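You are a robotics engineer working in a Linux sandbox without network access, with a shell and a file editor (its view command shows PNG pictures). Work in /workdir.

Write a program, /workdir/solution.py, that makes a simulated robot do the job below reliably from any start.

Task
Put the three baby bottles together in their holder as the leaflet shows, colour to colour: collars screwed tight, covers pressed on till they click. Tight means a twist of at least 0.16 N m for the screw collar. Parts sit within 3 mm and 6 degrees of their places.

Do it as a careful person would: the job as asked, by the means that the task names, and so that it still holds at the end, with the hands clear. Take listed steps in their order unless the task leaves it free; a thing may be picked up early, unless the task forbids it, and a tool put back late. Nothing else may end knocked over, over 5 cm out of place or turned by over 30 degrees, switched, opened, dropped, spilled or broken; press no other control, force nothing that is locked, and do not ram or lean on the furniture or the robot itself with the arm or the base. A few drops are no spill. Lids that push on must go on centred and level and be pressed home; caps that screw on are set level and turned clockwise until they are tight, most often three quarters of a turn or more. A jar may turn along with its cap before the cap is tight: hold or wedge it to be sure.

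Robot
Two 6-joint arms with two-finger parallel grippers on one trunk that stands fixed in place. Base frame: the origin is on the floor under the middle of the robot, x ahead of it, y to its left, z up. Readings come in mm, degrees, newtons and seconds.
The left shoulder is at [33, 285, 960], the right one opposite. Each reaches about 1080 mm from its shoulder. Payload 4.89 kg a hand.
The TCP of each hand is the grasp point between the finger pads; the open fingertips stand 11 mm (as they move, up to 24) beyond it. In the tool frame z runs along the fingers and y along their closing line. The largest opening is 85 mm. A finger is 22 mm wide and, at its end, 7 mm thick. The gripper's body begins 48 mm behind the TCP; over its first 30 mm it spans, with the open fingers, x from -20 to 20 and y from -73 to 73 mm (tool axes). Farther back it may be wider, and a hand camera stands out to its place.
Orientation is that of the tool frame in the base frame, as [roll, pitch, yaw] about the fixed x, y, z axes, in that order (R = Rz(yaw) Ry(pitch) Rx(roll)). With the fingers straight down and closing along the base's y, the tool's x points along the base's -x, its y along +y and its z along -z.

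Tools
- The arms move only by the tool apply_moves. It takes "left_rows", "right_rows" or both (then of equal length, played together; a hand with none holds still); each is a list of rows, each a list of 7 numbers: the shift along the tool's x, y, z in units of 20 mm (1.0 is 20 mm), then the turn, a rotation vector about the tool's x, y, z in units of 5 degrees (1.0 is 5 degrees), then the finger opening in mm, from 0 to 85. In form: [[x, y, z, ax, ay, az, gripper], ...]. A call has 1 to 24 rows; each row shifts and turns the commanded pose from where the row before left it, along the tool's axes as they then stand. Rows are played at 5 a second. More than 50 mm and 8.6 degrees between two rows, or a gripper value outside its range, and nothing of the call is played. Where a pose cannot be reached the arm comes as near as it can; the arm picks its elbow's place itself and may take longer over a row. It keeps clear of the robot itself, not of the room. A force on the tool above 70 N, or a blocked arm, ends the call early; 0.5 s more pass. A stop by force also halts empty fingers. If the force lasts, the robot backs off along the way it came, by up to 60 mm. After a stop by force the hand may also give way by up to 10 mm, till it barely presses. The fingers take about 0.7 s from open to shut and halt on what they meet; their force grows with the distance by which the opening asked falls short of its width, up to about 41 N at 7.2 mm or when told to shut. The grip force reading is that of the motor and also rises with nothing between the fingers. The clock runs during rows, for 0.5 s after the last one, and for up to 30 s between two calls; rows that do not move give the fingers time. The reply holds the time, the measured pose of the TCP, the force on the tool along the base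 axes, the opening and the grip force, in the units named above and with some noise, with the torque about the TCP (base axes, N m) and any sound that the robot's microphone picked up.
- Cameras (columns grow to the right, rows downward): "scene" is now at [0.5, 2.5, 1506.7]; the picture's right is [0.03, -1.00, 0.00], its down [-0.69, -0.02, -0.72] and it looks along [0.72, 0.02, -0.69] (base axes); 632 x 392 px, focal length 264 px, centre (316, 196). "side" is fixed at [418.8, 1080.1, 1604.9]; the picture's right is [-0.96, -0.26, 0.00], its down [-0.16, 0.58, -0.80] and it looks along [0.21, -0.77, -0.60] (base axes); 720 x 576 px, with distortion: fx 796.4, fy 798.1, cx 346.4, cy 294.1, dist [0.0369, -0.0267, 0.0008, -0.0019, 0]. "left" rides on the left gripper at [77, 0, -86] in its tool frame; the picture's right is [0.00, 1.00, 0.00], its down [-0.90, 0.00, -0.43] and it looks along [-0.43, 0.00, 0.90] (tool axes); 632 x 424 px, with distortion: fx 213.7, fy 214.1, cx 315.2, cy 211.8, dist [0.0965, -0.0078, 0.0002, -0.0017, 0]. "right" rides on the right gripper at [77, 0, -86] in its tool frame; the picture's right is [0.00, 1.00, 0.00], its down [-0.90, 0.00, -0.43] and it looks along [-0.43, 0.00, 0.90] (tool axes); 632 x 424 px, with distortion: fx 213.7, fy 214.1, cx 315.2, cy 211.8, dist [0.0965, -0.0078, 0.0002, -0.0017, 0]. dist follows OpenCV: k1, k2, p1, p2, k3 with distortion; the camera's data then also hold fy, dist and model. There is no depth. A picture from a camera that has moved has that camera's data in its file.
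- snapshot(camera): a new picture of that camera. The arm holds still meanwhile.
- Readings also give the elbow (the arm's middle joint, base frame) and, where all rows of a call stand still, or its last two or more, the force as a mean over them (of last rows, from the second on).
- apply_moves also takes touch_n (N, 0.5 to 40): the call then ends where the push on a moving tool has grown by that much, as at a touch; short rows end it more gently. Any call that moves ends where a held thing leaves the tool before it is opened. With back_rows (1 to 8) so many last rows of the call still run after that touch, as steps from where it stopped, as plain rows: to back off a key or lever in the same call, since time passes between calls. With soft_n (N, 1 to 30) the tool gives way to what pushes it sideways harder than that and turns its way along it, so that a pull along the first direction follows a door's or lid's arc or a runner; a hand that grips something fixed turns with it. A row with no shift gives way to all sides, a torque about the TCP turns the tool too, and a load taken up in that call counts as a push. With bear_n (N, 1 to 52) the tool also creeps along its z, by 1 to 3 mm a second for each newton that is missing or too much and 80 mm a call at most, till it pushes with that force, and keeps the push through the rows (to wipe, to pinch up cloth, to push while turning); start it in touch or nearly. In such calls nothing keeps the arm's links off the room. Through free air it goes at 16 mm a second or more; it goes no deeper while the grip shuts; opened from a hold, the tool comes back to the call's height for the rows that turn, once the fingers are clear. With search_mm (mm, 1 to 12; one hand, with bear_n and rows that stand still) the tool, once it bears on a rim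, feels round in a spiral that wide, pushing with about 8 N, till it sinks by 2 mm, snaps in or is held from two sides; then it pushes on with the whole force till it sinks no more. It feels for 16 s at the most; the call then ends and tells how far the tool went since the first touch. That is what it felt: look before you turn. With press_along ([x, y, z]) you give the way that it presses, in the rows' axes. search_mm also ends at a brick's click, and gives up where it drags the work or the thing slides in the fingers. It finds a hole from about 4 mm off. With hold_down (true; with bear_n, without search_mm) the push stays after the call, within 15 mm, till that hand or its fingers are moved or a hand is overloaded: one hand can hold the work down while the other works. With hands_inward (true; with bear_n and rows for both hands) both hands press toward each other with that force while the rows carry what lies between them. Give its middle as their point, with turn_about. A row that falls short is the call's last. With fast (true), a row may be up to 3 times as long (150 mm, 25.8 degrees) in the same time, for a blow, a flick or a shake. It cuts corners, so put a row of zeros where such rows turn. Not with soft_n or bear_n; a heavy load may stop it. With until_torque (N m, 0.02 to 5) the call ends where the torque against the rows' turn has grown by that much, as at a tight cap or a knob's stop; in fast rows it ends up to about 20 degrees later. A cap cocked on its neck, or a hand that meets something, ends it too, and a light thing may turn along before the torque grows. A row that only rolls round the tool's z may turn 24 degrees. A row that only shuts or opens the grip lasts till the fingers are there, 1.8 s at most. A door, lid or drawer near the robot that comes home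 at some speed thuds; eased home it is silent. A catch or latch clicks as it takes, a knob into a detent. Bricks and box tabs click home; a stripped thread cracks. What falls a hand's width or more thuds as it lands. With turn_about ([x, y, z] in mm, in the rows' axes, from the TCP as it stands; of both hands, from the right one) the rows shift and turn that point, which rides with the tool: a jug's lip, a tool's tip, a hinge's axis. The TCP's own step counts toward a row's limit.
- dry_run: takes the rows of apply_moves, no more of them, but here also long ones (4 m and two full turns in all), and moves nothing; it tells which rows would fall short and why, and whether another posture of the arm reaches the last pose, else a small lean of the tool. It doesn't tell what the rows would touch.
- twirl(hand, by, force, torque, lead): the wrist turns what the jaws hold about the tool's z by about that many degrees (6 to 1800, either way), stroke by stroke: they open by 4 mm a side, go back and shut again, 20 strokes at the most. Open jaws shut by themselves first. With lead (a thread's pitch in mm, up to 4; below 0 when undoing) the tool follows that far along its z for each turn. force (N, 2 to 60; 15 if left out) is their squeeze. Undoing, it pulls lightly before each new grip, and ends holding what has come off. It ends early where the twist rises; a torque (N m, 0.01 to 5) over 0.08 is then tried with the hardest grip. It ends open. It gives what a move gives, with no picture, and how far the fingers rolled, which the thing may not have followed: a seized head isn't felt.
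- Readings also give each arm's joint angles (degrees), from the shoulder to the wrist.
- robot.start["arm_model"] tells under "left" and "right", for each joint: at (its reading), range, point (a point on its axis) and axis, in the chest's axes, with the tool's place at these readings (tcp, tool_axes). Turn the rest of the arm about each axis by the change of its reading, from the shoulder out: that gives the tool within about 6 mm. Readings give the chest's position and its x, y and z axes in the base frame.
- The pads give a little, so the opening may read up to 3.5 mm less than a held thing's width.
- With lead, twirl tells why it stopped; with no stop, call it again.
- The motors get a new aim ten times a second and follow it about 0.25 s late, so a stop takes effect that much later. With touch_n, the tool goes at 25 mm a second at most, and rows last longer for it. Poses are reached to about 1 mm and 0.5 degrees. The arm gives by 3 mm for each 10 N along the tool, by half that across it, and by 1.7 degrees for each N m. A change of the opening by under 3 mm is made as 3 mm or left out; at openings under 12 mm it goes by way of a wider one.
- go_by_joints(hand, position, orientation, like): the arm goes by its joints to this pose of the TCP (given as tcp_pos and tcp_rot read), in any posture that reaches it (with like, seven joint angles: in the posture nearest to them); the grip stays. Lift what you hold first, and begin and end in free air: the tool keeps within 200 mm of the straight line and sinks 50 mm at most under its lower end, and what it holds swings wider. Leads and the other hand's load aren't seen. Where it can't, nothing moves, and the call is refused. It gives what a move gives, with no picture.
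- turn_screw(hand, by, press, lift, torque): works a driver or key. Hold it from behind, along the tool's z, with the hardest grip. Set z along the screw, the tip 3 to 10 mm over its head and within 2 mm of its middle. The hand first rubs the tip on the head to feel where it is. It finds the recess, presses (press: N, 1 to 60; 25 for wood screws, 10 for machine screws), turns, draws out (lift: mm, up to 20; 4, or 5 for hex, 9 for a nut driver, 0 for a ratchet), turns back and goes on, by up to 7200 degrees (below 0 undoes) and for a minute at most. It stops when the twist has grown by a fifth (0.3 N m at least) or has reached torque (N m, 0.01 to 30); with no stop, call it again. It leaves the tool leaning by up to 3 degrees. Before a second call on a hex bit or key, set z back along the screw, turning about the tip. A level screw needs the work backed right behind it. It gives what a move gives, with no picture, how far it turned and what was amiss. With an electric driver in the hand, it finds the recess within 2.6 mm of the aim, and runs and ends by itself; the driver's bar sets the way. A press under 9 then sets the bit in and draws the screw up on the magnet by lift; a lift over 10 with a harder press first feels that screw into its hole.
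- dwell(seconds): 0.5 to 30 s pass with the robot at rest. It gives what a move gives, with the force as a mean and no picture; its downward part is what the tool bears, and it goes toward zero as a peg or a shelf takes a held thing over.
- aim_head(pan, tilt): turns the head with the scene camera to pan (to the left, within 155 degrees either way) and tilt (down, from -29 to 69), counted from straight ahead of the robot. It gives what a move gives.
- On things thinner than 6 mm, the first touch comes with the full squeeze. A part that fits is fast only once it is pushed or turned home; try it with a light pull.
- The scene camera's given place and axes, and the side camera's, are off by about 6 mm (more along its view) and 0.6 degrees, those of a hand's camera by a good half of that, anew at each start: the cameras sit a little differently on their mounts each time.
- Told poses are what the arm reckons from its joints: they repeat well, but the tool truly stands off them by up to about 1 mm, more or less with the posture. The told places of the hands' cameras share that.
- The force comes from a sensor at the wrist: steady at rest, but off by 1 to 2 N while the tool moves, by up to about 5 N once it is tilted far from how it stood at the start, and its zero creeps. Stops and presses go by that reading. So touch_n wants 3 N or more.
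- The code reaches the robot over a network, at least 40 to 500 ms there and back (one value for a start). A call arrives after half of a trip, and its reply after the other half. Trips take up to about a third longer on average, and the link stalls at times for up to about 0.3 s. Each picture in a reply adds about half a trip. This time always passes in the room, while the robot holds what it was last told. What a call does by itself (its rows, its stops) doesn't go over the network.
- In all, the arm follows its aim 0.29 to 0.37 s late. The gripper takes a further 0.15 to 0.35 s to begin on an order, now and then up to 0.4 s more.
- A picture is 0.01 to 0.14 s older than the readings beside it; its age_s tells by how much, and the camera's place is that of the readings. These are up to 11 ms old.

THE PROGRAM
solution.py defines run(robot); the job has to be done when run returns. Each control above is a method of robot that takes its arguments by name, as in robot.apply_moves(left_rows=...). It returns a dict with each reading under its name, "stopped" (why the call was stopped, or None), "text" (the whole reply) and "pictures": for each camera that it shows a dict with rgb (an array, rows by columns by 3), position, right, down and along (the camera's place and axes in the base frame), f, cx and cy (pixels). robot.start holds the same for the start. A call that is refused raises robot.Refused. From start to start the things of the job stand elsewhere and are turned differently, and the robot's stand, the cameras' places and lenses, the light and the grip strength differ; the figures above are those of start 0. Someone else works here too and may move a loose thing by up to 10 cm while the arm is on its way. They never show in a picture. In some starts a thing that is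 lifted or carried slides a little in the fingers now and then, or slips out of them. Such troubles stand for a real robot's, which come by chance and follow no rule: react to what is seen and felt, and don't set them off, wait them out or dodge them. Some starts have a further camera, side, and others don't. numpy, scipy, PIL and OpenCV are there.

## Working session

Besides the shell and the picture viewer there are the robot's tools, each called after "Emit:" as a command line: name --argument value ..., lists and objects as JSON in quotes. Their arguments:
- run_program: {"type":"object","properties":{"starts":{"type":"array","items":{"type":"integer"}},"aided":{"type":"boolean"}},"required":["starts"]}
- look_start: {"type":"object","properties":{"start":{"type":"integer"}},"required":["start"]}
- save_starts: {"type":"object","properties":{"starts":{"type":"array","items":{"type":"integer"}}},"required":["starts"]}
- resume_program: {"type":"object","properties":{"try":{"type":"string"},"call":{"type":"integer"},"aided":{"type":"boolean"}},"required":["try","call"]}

Start 0 reads:
time_s: 0.0
left_tcp_pos: [606.8, 175.6, 1033.3]
left_tcp_rot: [180.0, 0.0, 180.0]
left_force: [0.0, 0.0, 0.0]
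left_moment: [0.0, 0.0, 0.0]
left_width: 85.3
left_grasp_force: 0.1
left_joint angles: [11.1, 14.2, 0.0, 90.1, 104.3, 90.0, 11.1]
left_elbow: [161.0, 393.1, 1372.1]
right_tcp_pos: [534.6, -302.8, 1062.8]
right_tcp_rot: [180.0, 0.0, -180.0]
right_force: [0.0, 0.0, 0.0]
right_moment: [0.0, 0.0, 0.0]
right_width: 85.3
right_grasp_force: 0.1
right_joint angles: [-2.1, -1.9, 0.0, 103.6, 101.8, 90.0, -2.1]
right_elbow: [46.0, -413.1, 1384.9]
chest position: [-0.0, 0.2, 960.0]
chest axes: [[1.0, 0.0, 0.0], [0.0, 1.0, 0.0], [0.0, 0.0, 1.0]]
head pan, tilt: [1.7, 43.8]
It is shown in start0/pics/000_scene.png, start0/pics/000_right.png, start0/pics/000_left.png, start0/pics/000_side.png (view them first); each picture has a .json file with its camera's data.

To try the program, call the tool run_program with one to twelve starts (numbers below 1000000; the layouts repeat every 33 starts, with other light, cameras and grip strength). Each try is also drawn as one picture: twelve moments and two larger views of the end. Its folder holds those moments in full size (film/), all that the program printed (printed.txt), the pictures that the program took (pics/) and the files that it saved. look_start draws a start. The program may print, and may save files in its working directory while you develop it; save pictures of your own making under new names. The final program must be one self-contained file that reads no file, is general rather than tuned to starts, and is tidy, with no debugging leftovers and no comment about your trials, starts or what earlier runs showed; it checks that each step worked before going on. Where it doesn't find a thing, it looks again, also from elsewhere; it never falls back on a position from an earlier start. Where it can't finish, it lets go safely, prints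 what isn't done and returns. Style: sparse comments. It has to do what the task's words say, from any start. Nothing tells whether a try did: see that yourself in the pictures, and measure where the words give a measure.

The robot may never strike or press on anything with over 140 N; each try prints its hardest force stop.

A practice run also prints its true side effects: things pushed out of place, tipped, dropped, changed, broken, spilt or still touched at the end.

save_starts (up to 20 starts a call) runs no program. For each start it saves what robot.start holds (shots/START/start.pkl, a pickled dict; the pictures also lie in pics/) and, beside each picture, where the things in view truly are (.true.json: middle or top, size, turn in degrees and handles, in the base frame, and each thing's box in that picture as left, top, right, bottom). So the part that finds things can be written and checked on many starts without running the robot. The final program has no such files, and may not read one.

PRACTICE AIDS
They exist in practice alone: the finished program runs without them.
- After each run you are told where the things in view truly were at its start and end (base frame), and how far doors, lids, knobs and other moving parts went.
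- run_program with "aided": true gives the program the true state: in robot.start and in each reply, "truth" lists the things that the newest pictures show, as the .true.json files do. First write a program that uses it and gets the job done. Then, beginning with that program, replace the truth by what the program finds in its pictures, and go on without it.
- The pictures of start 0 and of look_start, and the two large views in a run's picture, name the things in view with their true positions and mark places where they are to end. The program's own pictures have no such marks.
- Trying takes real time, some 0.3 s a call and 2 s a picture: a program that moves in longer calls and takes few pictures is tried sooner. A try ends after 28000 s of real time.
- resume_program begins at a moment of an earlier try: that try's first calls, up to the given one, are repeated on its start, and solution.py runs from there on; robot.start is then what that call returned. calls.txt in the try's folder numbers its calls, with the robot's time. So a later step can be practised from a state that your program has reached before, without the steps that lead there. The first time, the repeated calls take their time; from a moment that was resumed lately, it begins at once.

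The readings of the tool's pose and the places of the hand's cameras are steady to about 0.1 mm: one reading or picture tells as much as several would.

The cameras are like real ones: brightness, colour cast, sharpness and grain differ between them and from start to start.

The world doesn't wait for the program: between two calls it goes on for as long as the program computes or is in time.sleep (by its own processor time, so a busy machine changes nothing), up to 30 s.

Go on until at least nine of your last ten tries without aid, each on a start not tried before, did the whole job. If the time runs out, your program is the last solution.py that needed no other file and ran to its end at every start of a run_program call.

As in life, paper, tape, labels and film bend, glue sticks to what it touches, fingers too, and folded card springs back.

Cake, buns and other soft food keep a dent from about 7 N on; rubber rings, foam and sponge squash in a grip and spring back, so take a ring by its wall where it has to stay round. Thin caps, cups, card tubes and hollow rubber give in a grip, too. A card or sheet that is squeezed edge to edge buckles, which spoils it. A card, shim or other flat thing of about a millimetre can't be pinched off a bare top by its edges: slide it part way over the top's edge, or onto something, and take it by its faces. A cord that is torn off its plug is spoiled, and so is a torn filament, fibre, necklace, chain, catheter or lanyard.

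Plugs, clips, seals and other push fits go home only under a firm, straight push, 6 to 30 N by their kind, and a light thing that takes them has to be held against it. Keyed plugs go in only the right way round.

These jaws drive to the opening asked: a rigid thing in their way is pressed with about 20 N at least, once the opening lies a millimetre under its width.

```bash
cd /workdir; ls -laR . | head -50; cat start0/pics/*.json; nproc; free -g; python3 -c "import cv2, scipy, numpy; print(cv2.__version__, scipy.__version__, numpy.__version__)"; python3 --version; pip list 2>/dev/null
```

```text
.:
total 16
drwxr-xr-x  4 agent agent 4096 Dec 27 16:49 .
drwxr-xr-x 22 root  root  4096 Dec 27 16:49 ..
drwxr-xr-x  2 agent agent 4096 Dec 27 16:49 pics
drwxr-xr-x  3 agent agent 4096 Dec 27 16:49 start0

./pics:
total 8
drwxr-xr-x 2 agent agent 4096 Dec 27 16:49 .
drwxr-xr-x 4 agent agent 4096 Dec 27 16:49 ..

./start0:
total 12
drwxr-xr-x 3 agent agent 4096 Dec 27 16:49 .
drwxr-xr-x 4 agent agent 4096 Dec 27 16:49 ..
drwxr-xr-x 2 agent agent 4096 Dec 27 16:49 pics

./start0/pics:
total 1856
drwxr-xr-x 2 agent agent   4096 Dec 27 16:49 .
drwxr-xr-x 3 agent agent   4096 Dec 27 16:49 ..
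-rw-r--r-- 1 agent agent    273 Jan  1  1970 000_left.json
-rw-r--r-- 1 agent agent 432672 Jan  1  1970 000_left.png
-rw-r--r-- 1 agent agent    275 Jan  1  1970 000_right.json
-rw-r--r-- 1 agent agent 360590 Jan  1  1970 000_right.png
-rw-r--r-- 1 agent agent    192 Jan  1  1970 000_scene.json
-rw-r--r-- 1 agent agent 399361 Jan  1  1970 000_scene.png
-rw-r--r-- 1 agent agent    277 Jan  1  1970 000_side.json
-rw-r--r-- 1 agent agent 671950 Jan  1  1970 000_side.png
{"position": [529.4, 175.8, 1118.6], "right": [0.0019, 1.0, -0.0013], "down": [0.9032, -0.0011, 0.4293], "along": [0.4293, -0.002, -0.9032], "f": 213.7, "cx": 315.2, "cy": 211.8, "fy": 214.1, "dist": [0.0965, -0.0078, 0.0002, -0.0017, 0], "model": "radial", "age_s": 0.037}{"position": [456.9, -302.9, 1149.2], "right": [0.0018, 1.0, -0.0012], "down": [0.9031, -0.0012, 0.4295], "along": [0.4295, -0.0019, -0.9031], "f": 213.7, "cx": 315.2, "cy": 211.8, "fy": 214.1, "dist": [0.0965, -0.0078, 0.0002, -0.0017, 0], "model": "radial", "age_s": 0.029}{"position": [0.5, 2.5, 1506.7], "right": [0.0294, -0.9996, 0.0], "down": [-0.6915, -0.0203, -0.7221], "along": [0.7218, 0.0212, -0.6918], "f": 264.5, "cx": 316.0, "cy": 196.0, "age_s": 0.023}{"position": [418.8, 1080.1, 1604.9], "right": [-0.9644, -0.2644, 0.0], "down": [-0.1584, 0.5778, -0.8006], "along": [0.2117, -0.7721, -0.5991], "f": 796.4, "cx": 346.4, "cy": 294.1, "fy": 798.1, "dist": [0.0369, -0.0267, 0.0008, -0.0019, 0], "model": "radial", "age_s": 0.054}2
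               total        used        free      shared  buff/cache   available
Mem:               3           0           3           0           0           3
Swap:              0           0           0
4.12.0 1.16.1 2.3.5
Python 3.13.15
```

View /workdir/start0/pics/000_scene.png

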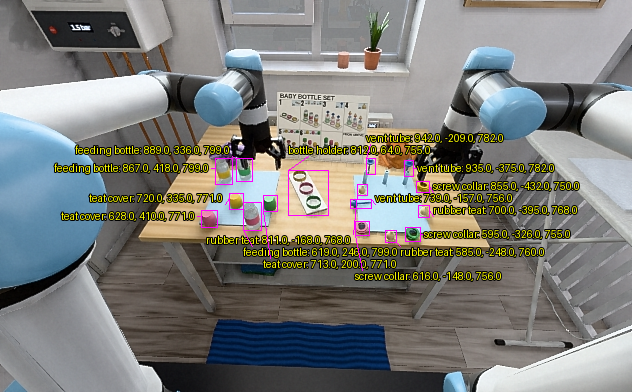

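View /workdir/start0/pics/000_right.png

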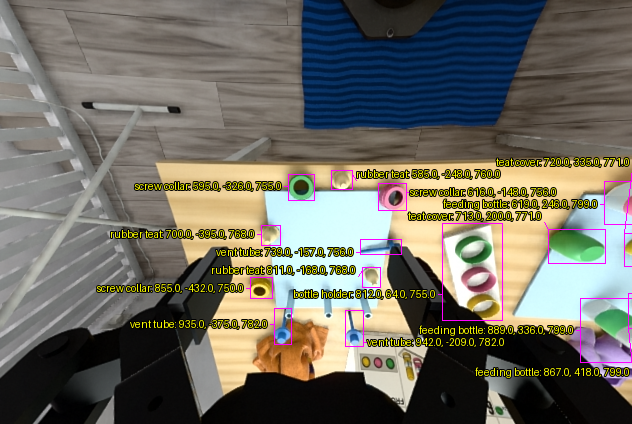

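View /workdir/start0/pics/000_left.png

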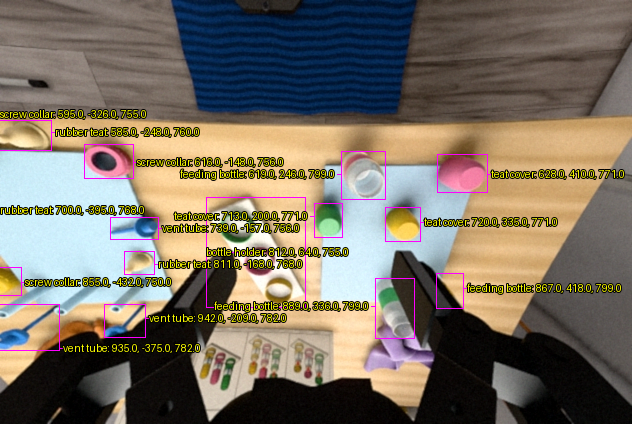

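View /workdir/start0/pics/000_side.png

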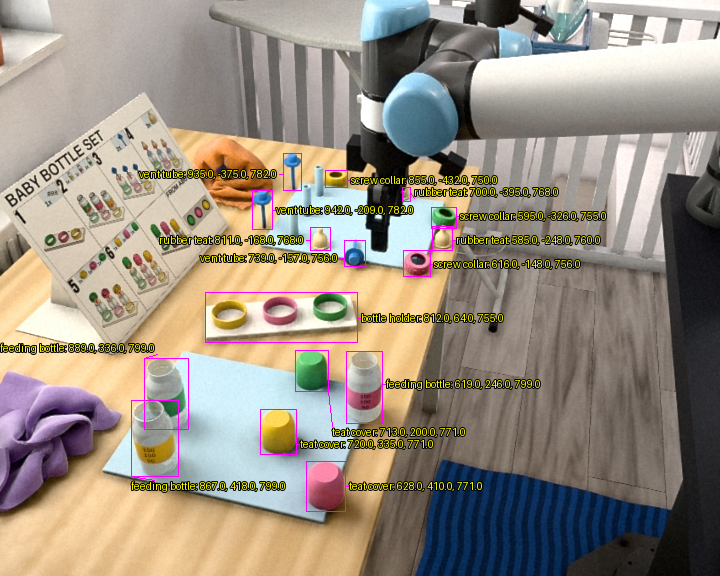

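Emit:
save_starts --starts '[0,1,2,3,4,5,6,7,8,9,10,11,12,13,14,15,16,17,18,19]'

```text
shots/0: start.pkl, pics/000_scene.true.json, pics/000_right.true.json, pics/000_left.true.json, pics/000_side.true.json
shots/1: start.pkl, pics/000_scene.true.json, pics/000_right.true.json, pics/000_left.true.json, pics/000_side.true.json
shots/2: start.pkl, pics/000_scene.true.json, pics/000_right.true.json, pics/000_left.true.json, pics/000_side.true.json
shots/3: start.pkl, pics/000_scene.true.json, pics/000_right.true.json, pics/000_left.true.json, pics/000_side.true.json
shots/4: start.pkl, pics/000_scene.true.json, pics/000_right.true.json, pics/000_left.true.json, pics/000_side.true.json
shots/5: start.pkl, pics/000_scene.true.json, pics/000_right.true.json, pics/000_left.true.json, pics/000_side.true.json
shots/6: start.pkl, pics/000_scene.true.json, pics/000_right.true.json, pics/000_left.true.json, pics/000_side.true.json
shots/7: start.pkl, pics/000_scene.true.json, pics/000_right.true.json, pics/000_left.true.json, pics/000_side.true.json
shots/8: start.pkl, pics/000_scene.true.json, pics/000_right.true.json, pics/000_left.true.json, pics/000_side.true.json
shots/9: start.pkl, pics/000_scene.true.json, pics/000_right.true.json, pics/000_left.true.json, pics/000_side.true.json
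shots/10: start.pkl, pics/000_scene.true.json, pics/000_right.true.json, pics/000_left.true.json, pics/000_side.true.json
shots/11: start.pkl, pics/000_scene.true.json, pics/000_right.true.json, pics/000_left.true.json, pics/000_side.true.json
shots/12: start.pkl, pics/000_scene.true.json, pics/000_right.true.json, pics/000_left.true.json, pics/000_side.true.json
shots/13: start.pkl, pics/000_scene.true.json, pics/000_right.true.json, pics/000_left.true.json, pics/000_side.true.json
shots/14: start.pkl, pics/000_scene.true.json, pics/000_right.true.json, pics/000_left.true.json, pics/000_side.true.json
shots/15: start.pkl, pics/000_scene.true.json, pics/000_right.true.json, pics/000_left.true.json, pics/000_side.true.json
shots/16: start.pkl, pics/000_scene.true.json, pics/000_right.true.json, pics/000_left.true.json, pics/000_side.true.json
shots/17: start.pkl, pics/000_scene.true.json, pics/000_right.true.json, pics/000_left.true.json, pics/000_side.true.json
shots/18: start.pkl, pics/000_scene.true.json, pics/000_right.true.json, pics/000_left.true.json, pics/000_side.true.json
shots/19: start.pkl, pics/000_scene.true.json, pics/000_right.true.json, pics/000_left.true.json, pics/000_side.true.json
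```

Emit:
look_start --start 1

```text
time_s: 0.0
left_tcp_pos: [643.4, 339.7, 1060.5]
left_tcp_rot: [180.0, 0.1, 180.0]
left_force: [0.0, 0.0, 0.0]
left_moment: [0.0, 0.0, 0.0]
left_width: 85.2
left_grasp_force: 0.0
left_joint angles: [-5.3, 11.9, 0.0, 88.9, 100.9, 90.0, -5.3]
left_elbow: [147.8, 420.9, 1376.0]
right_tcp_pos: [650.2, -209.7, 1068.0]
right_tcp_rot: [180.0, 0.0, -180.0]
right_force: [0.0, 0.0, 0.0]
right_moment: [0.0, 0.0, 0.0]
right_width: 85.2
right_grasp_force: 0.0
right_joint angles: [7.3, 17.0, 0.0, 81.3, 98.3, 90.0, 7.2]
right_elbow: [182.0, -397.0, 1366.0]
chest position: [0.0, -0.2, 959.9]
chest axes: [[1.0, -0.0002, 0.0], [0.0002, 1.0, 0.0], [0.0, 0.0, 1.0]]
head pan, tilt: [-0.1, 49.0]
pictures: runs/002_start1/pics/000_scene.png, runs/002_start1/pics/000_right.png, runs/002_start1/pics/000_left.png, runs/002_start1/pics/000_side.png
```

```bash
cd /workdir; ls -R shots/0 runs; cat shots/0/pics/000_scene.true.json; echo; python3 -c "
import pickle
d=pickle.load(open('shots/0/start.pkl','rb'))
for k,v in d.items():
    if k=='pictures':
        for c,p in v.items(): print(c,{a:(b if a!='rgb' else b.shape) for a,b in p.items()})
    else: print(k,repr(v))
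"
```

```text
runs:
002_start1

runs/002_start1:
pics

runs/002_start1/pics:
000_left.json
000_left.png
000_right.json
000_right.png
000_scene.json
000_scene.png
000_side.json
000_side.png

shots/0:
pics
start.pkl

shots/0/pics:
000_left.json
000_left.png
000_left.true.json
000_right.json
000_right.png
000_right.true.json
000_scene.json
000_scene.png
000_scene.true.json
000_side.json
000_side.png
000_side.true.json
{"time_s": 0.0, "things": [{"name": "bottle holder", "centre": [812.0, 64.0, 755.0], "size": [256.0, 88.0, 30.0], "yaw": 23.0, "tilt": 0, "foot_top_z": [740.0, 770.0], "box": [288, 170, 328, 215]}, {"name": "feeding bottle", "centre": [889.0, 336.0, 799.0], "size": [52.0, 52.0, 102.0], "yaw": -180.0, "tilt": 0, "foot_top_z": [748.0, 850.0], "box": [236, 158, 252, 181]}, {"name": "vent tube", "centre": [739.0, -157.0, 756.0], "size": [38.0, 38.0, 84.0], "yaw": -168.0, "tilt": 84, "foot_top_z": [729.0, 783.0], "box": [350, 199, 371, 208]}, {"name": "rubber teat", "centre": [811.0, -168.0, 768.0], "size": [38.0, 38.0, 40.0], "yaw": -153.0, "tilt": 0, "foot_top_z": [748.0, 788.0], "box": [357, 184, 367, 195]}, {"name": "feeding bottle", "centre": [619.0, 246.0, 799.0], "size": [52.0, 52.0, 102.0], "yaw": -159.0, "tilt": 0, "foot_top_z": [748.0, 850.0], "box": [243, 202, 261, 230]}, {"name": "vent tube", "centre": [942.0, -209.0, 782.0], "size": [38.0, 38.0, 84.0], "yaw": -106.0, "tilt": 0, "foot_top_z": [740.0, 824.0], "box": [366, 158, 375, 174]}, {"name": "rubber teat", "centre": [585.0, -248.0, 760.0], "size": [38.0, 38.0, 40.0], "yaw": 86.0, "tilt": 0, "foot_top_z": [740.0, 780.0], "box": [385, 230, 396, 242]}, {"name": "feeding bottle", "centre": [867.0, 418.0, 799.0], "size": [52.0, 52.0, 102.0], "yaw": -167.0, "tilt": 0, "foot_top_z": [748.0, 850.0], "box":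 [215, 158, 232, 184]}, {"name": "vent tube", "centre": [935.0, -375.0, 782.0], "size": [38.0, 38.0, 84.0], "yaw": 19.0, "tilt": 0, "foot_top_z": [740.0, 824.0], "box": [404, 160, 413, 176]}, {"name": "rubber teat", "centre": [700.0, -395.0, 768.0], "size": [38.0, 38.0, 40.0], "yaw": 100.0, "tilt": 0, "foot_top_z": [748.0, 788.0], "box": [418, 205, 429, 217]}, {"name": "screw collar", "centre": [595.0, -326.0, 755.0], "size": [49.0, 49.0, 20.0], "yaw": 162.0, "tilt": 14, "foot_top_z": [738.0, 773.0], "box": [405, 227, 420, 241]}, {"name": "teat cover", "centre": [713.0, 200.0, 771.0], "size": [50.0, 50.0, 46.0], "yaw": 167.0, "tilt": 0, "foot_top_z": [748.0, 794.0], "box": [263, 195, 277, 211]}, {"name": "screw collar", "centre": [616.0, -148.0, 756.0], "size": [49.0, 49.0, 20.0], "yaw": -114.0, "tilt": 16, "foot_top_z": [738.0, 774.0], "box": [355, 221, 369, 235]}, {"name": "teat cover", "centre": [628.0, 410.0, 771.0], "size": [50.0, 50.0, 46.0], "yaw": 92.0, "tilt": 0, "foot_top_z": [748.0, 794.0], "box": [201, 210, 217, 227]}, {"name": "screw collar", "centre": [855.0, -432.0, 750.0], "size": [49.0, 49.0, 20.0], "yaw": 104.0, "tilt": 0, "foot_top_z": [740.0, 759.0], "box": [416, 181, 429, 192]}, {"name": "teat cover", "centre": [720.0, 335.0, 771.0], "size": [50.0, 50.0, 46.0], "yaw": 61.0, "tilt": 0, "foot_top_z": [748.0, 794.0], "box": [229, 193, 243, 209]}]}
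stopped None
text 'time_s: 0.0\nleft_tcp_pos: [606.8, 175.6, 1033.3]\nleft_tcp_rot: [180.0, 0.0, 180.0]\nleft_force: [0.0, 0.0, 0.0]\nleft_moment: [0.0, 0.0, 0.0]\nleft_width: 85.3\nleft_grasp_force: 0.1\nleft_joint angles: [11.1, 14.2, 0.0, 90.1, 104.3, 90.0, 11.1]\nleft_elbow: [161.0, 393.1, 1372.1]\nright_tcp_pos: [534.6, -302.8, 1062.8]\nright_tcp_rot: [180.0, 0.0, -180.0]\nright_force: [0.0, 0.0, 0.0]\nright_moment: [0.0, 0.0, 0.0]\nright_width: 85.3\nright_grasp_force: 0.1\nright_joint angles: [-2.1, -1.9, 0.0, 103.6, 101.8, 90.0, -2.1]\nright_elbow: [46.0, -413.1, 1384.9]\nchest position: [-0.0, 0.2, 960.0]\nchest axes: [[1.0, 0.0, 0.0], [0.0, 1.0, 0.0], [0.0, 0.0, 1.0]]\nhead pan, tilt: [1.7, 43.8]'
time_s 0.0
left_tcp_pos [606.8, 175.6, 1033.3]
left_tcp_rot [180.0, 0.0, 180.0]
left_force [0.0, 0.0, 0.0]
left_moment [0.0, 0.0, 0.0]
left_width 85.3
left_grasp_force 0.1
left_joint angles [11.1, 14.2, 0.0, 90.1, 104.3, 90.0, 11.1]
left_elbow [161.0, 393.1, 1372.1]
right_tcp_pos [534.6, -302.8, 1062.8]
right_tcp_rot [180.0, 0.0, -180.0]
right_force [0.0, 0.0, 0.0]
right_moment [0.0, 0.0, 0.0]
right_width 85.3
right_grasp_force 0.1
right_joint angles [-2.1, -1.9, 0.0, 103.6, 101.8, 90.0, -2.1]
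right_elbow [46.0, -413.1, 1384.9]
chest position [-0.0, 0.2, 960.0]
chest axes [[1.0, 0.0, 0.0], [0.0, 1.0, 0.0], [0.0, 0.0, 1.0]]
head pan, tilt [1.7, 43.8]
scene {'position': array([5.0000e-01, 2.5000e+00, 1.5067e+03]), 'right': array([ 0.0294, -0.9996,  0.    ]), 'down': array([-0.6915, -0.0203, -0.7221]), 'along': array([ 0.7218,  0.0212, -0.6918]), 'f': 264.5, 'cx': 316.0, 'cy': 196.0, 'age_s': 0.023, 'rgb': (392, 632, 3)}
right {'position': array([ 456.9, -302.9, 1149.2]), 'right': array([ 0.0018,  1.    , -0.0012]), 'down': array([ 0.9031, -0.0012,  0.4295]), 'along': array([ 0.4295, -0.0019, -0.9031]), 'f': 213.7, 'cx': 315.2, 'cy': 211.8, 'fy': 214.1, 'dist': array([ 0.0965, -0.0078,  0.0002, -0.0017,  0.    ]), 'model': 'radial', 'age_s': 0.029, 'rgb': (424, 632, 3)}
left {'position': array([ 529.4,  175.8, 1118.6]), 'right': array([ 0.0019,  1.    , -0.0013]), 'down': array([ 0.9032, -0.0011,  0.4293]), 'along': array([ 0.4293, -0.002 , -0.9032]), 'f': 213.7, 'cx': 315.2, 'cy': 211.8, 'fy': 214.1, 'dist': array([ 0.0965, -0.0078,  0.0002, -0.0017,  0.    ]), 'model': 'radial', 'age_s': 0.037, 'rgb': (424, 632, 3)}
side {'position': array([ 418.8, 1080.1, 1604.9]), 'right': array([-0.9644, -0.2644,  0.    ]), 'down': array([-0.1584,  0.5778, -0.8006]), 'along': array([ 0.2117, -0.7721, -0.5991]), 'f': 796.4, 'cx': 346.4, 'cy': 294.1, 'fy': 798.1, 'dist': array([ 0.0369, -0.0267,  0.0008, -0.0019,  0.    ]), 'model': 'radial', 'age_s': 0.054, 'rgb': (576, 720, 3)}
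arm_model {'left': {'at': [11.14, 14.17, 0.0, 90.1, 104.25, 89.99, 11.13], 'range': [[-170.0, 170.0], [-95.0, 112.0], [0.0, 0.0], [2.0, 164.0], [-66.0, 273.0], [-170.0, 170.0], [-175.0, 175.0]], 'point': [[60.0, 420.0, 0.0], [33.3, 284.6, 0.0], [33.3, 284.6, 0.0], [160.7, 393.0, 412.1], [533.5, 319.7, 315.5], [508.9, 195.0, 315.5], [607.0, 175.7, 215.4]], 'axis': [[0.0, 0.0, -1.0], [0.1932, 0.9812, 0.0], [0.0, 0.0, 0.0], [0.1932, 0.9812, 0.0], [-0.1932, -0.9812, 0.0], [0.9812, -0.1932, -0.0002], [0.0003, 0.0001, 1.0]], 'slides': [False, False, False, False, False, False, False], 'tcp': [607.0, 175.7, 73.4], 'tool_axes': [[-1.0, 0.0002, 0.0003], [0.0002, 1.0, -0.0001], [-0.0003, -0.0001, -1.0]]}, 'right': {'at': [-2.06, -1.87, 0.0, 103.64, 101.79, 89.99, -2.06], 'range': [[-170.0, 170.0], [-95.0, 112.0], [0.0, 0.0], [2.0, 164.0], [-66.0, 273.0], [-170.0, 170.0], [-175.0, 175.0]], 'point': [[60.0, -420.0, 0.0], [65.0, -282.1, 0.0], [65.0, -282.1, 0.0], [46.4, -412.5, 424.8], [429.9, -426.3, 344.8], [434.5, -299.4, 344.8], [534.4, -302.9, 244.8]], 'axis': [[0.0, 0.0, 1.0], [0.0359, 0.9994, 0.0], [0.0, 0.0, 0.0], [0.0359, 0.9994, 0.0], [-0.0359, -0.9994, 0.0], [-0.9994, 0.0359, -0.0002], [0.0003, 0.0002, -1.0]], 'slides': [False, False, False, False, False, False, False], 'tcp': [534.5, -302.9, 102.8], 'tool_axes': [[-1.0, 0.0, -0.0003], [0.0, 1.0, 0.0002], [0.0003, 0.0002, -1.0]]}}
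```

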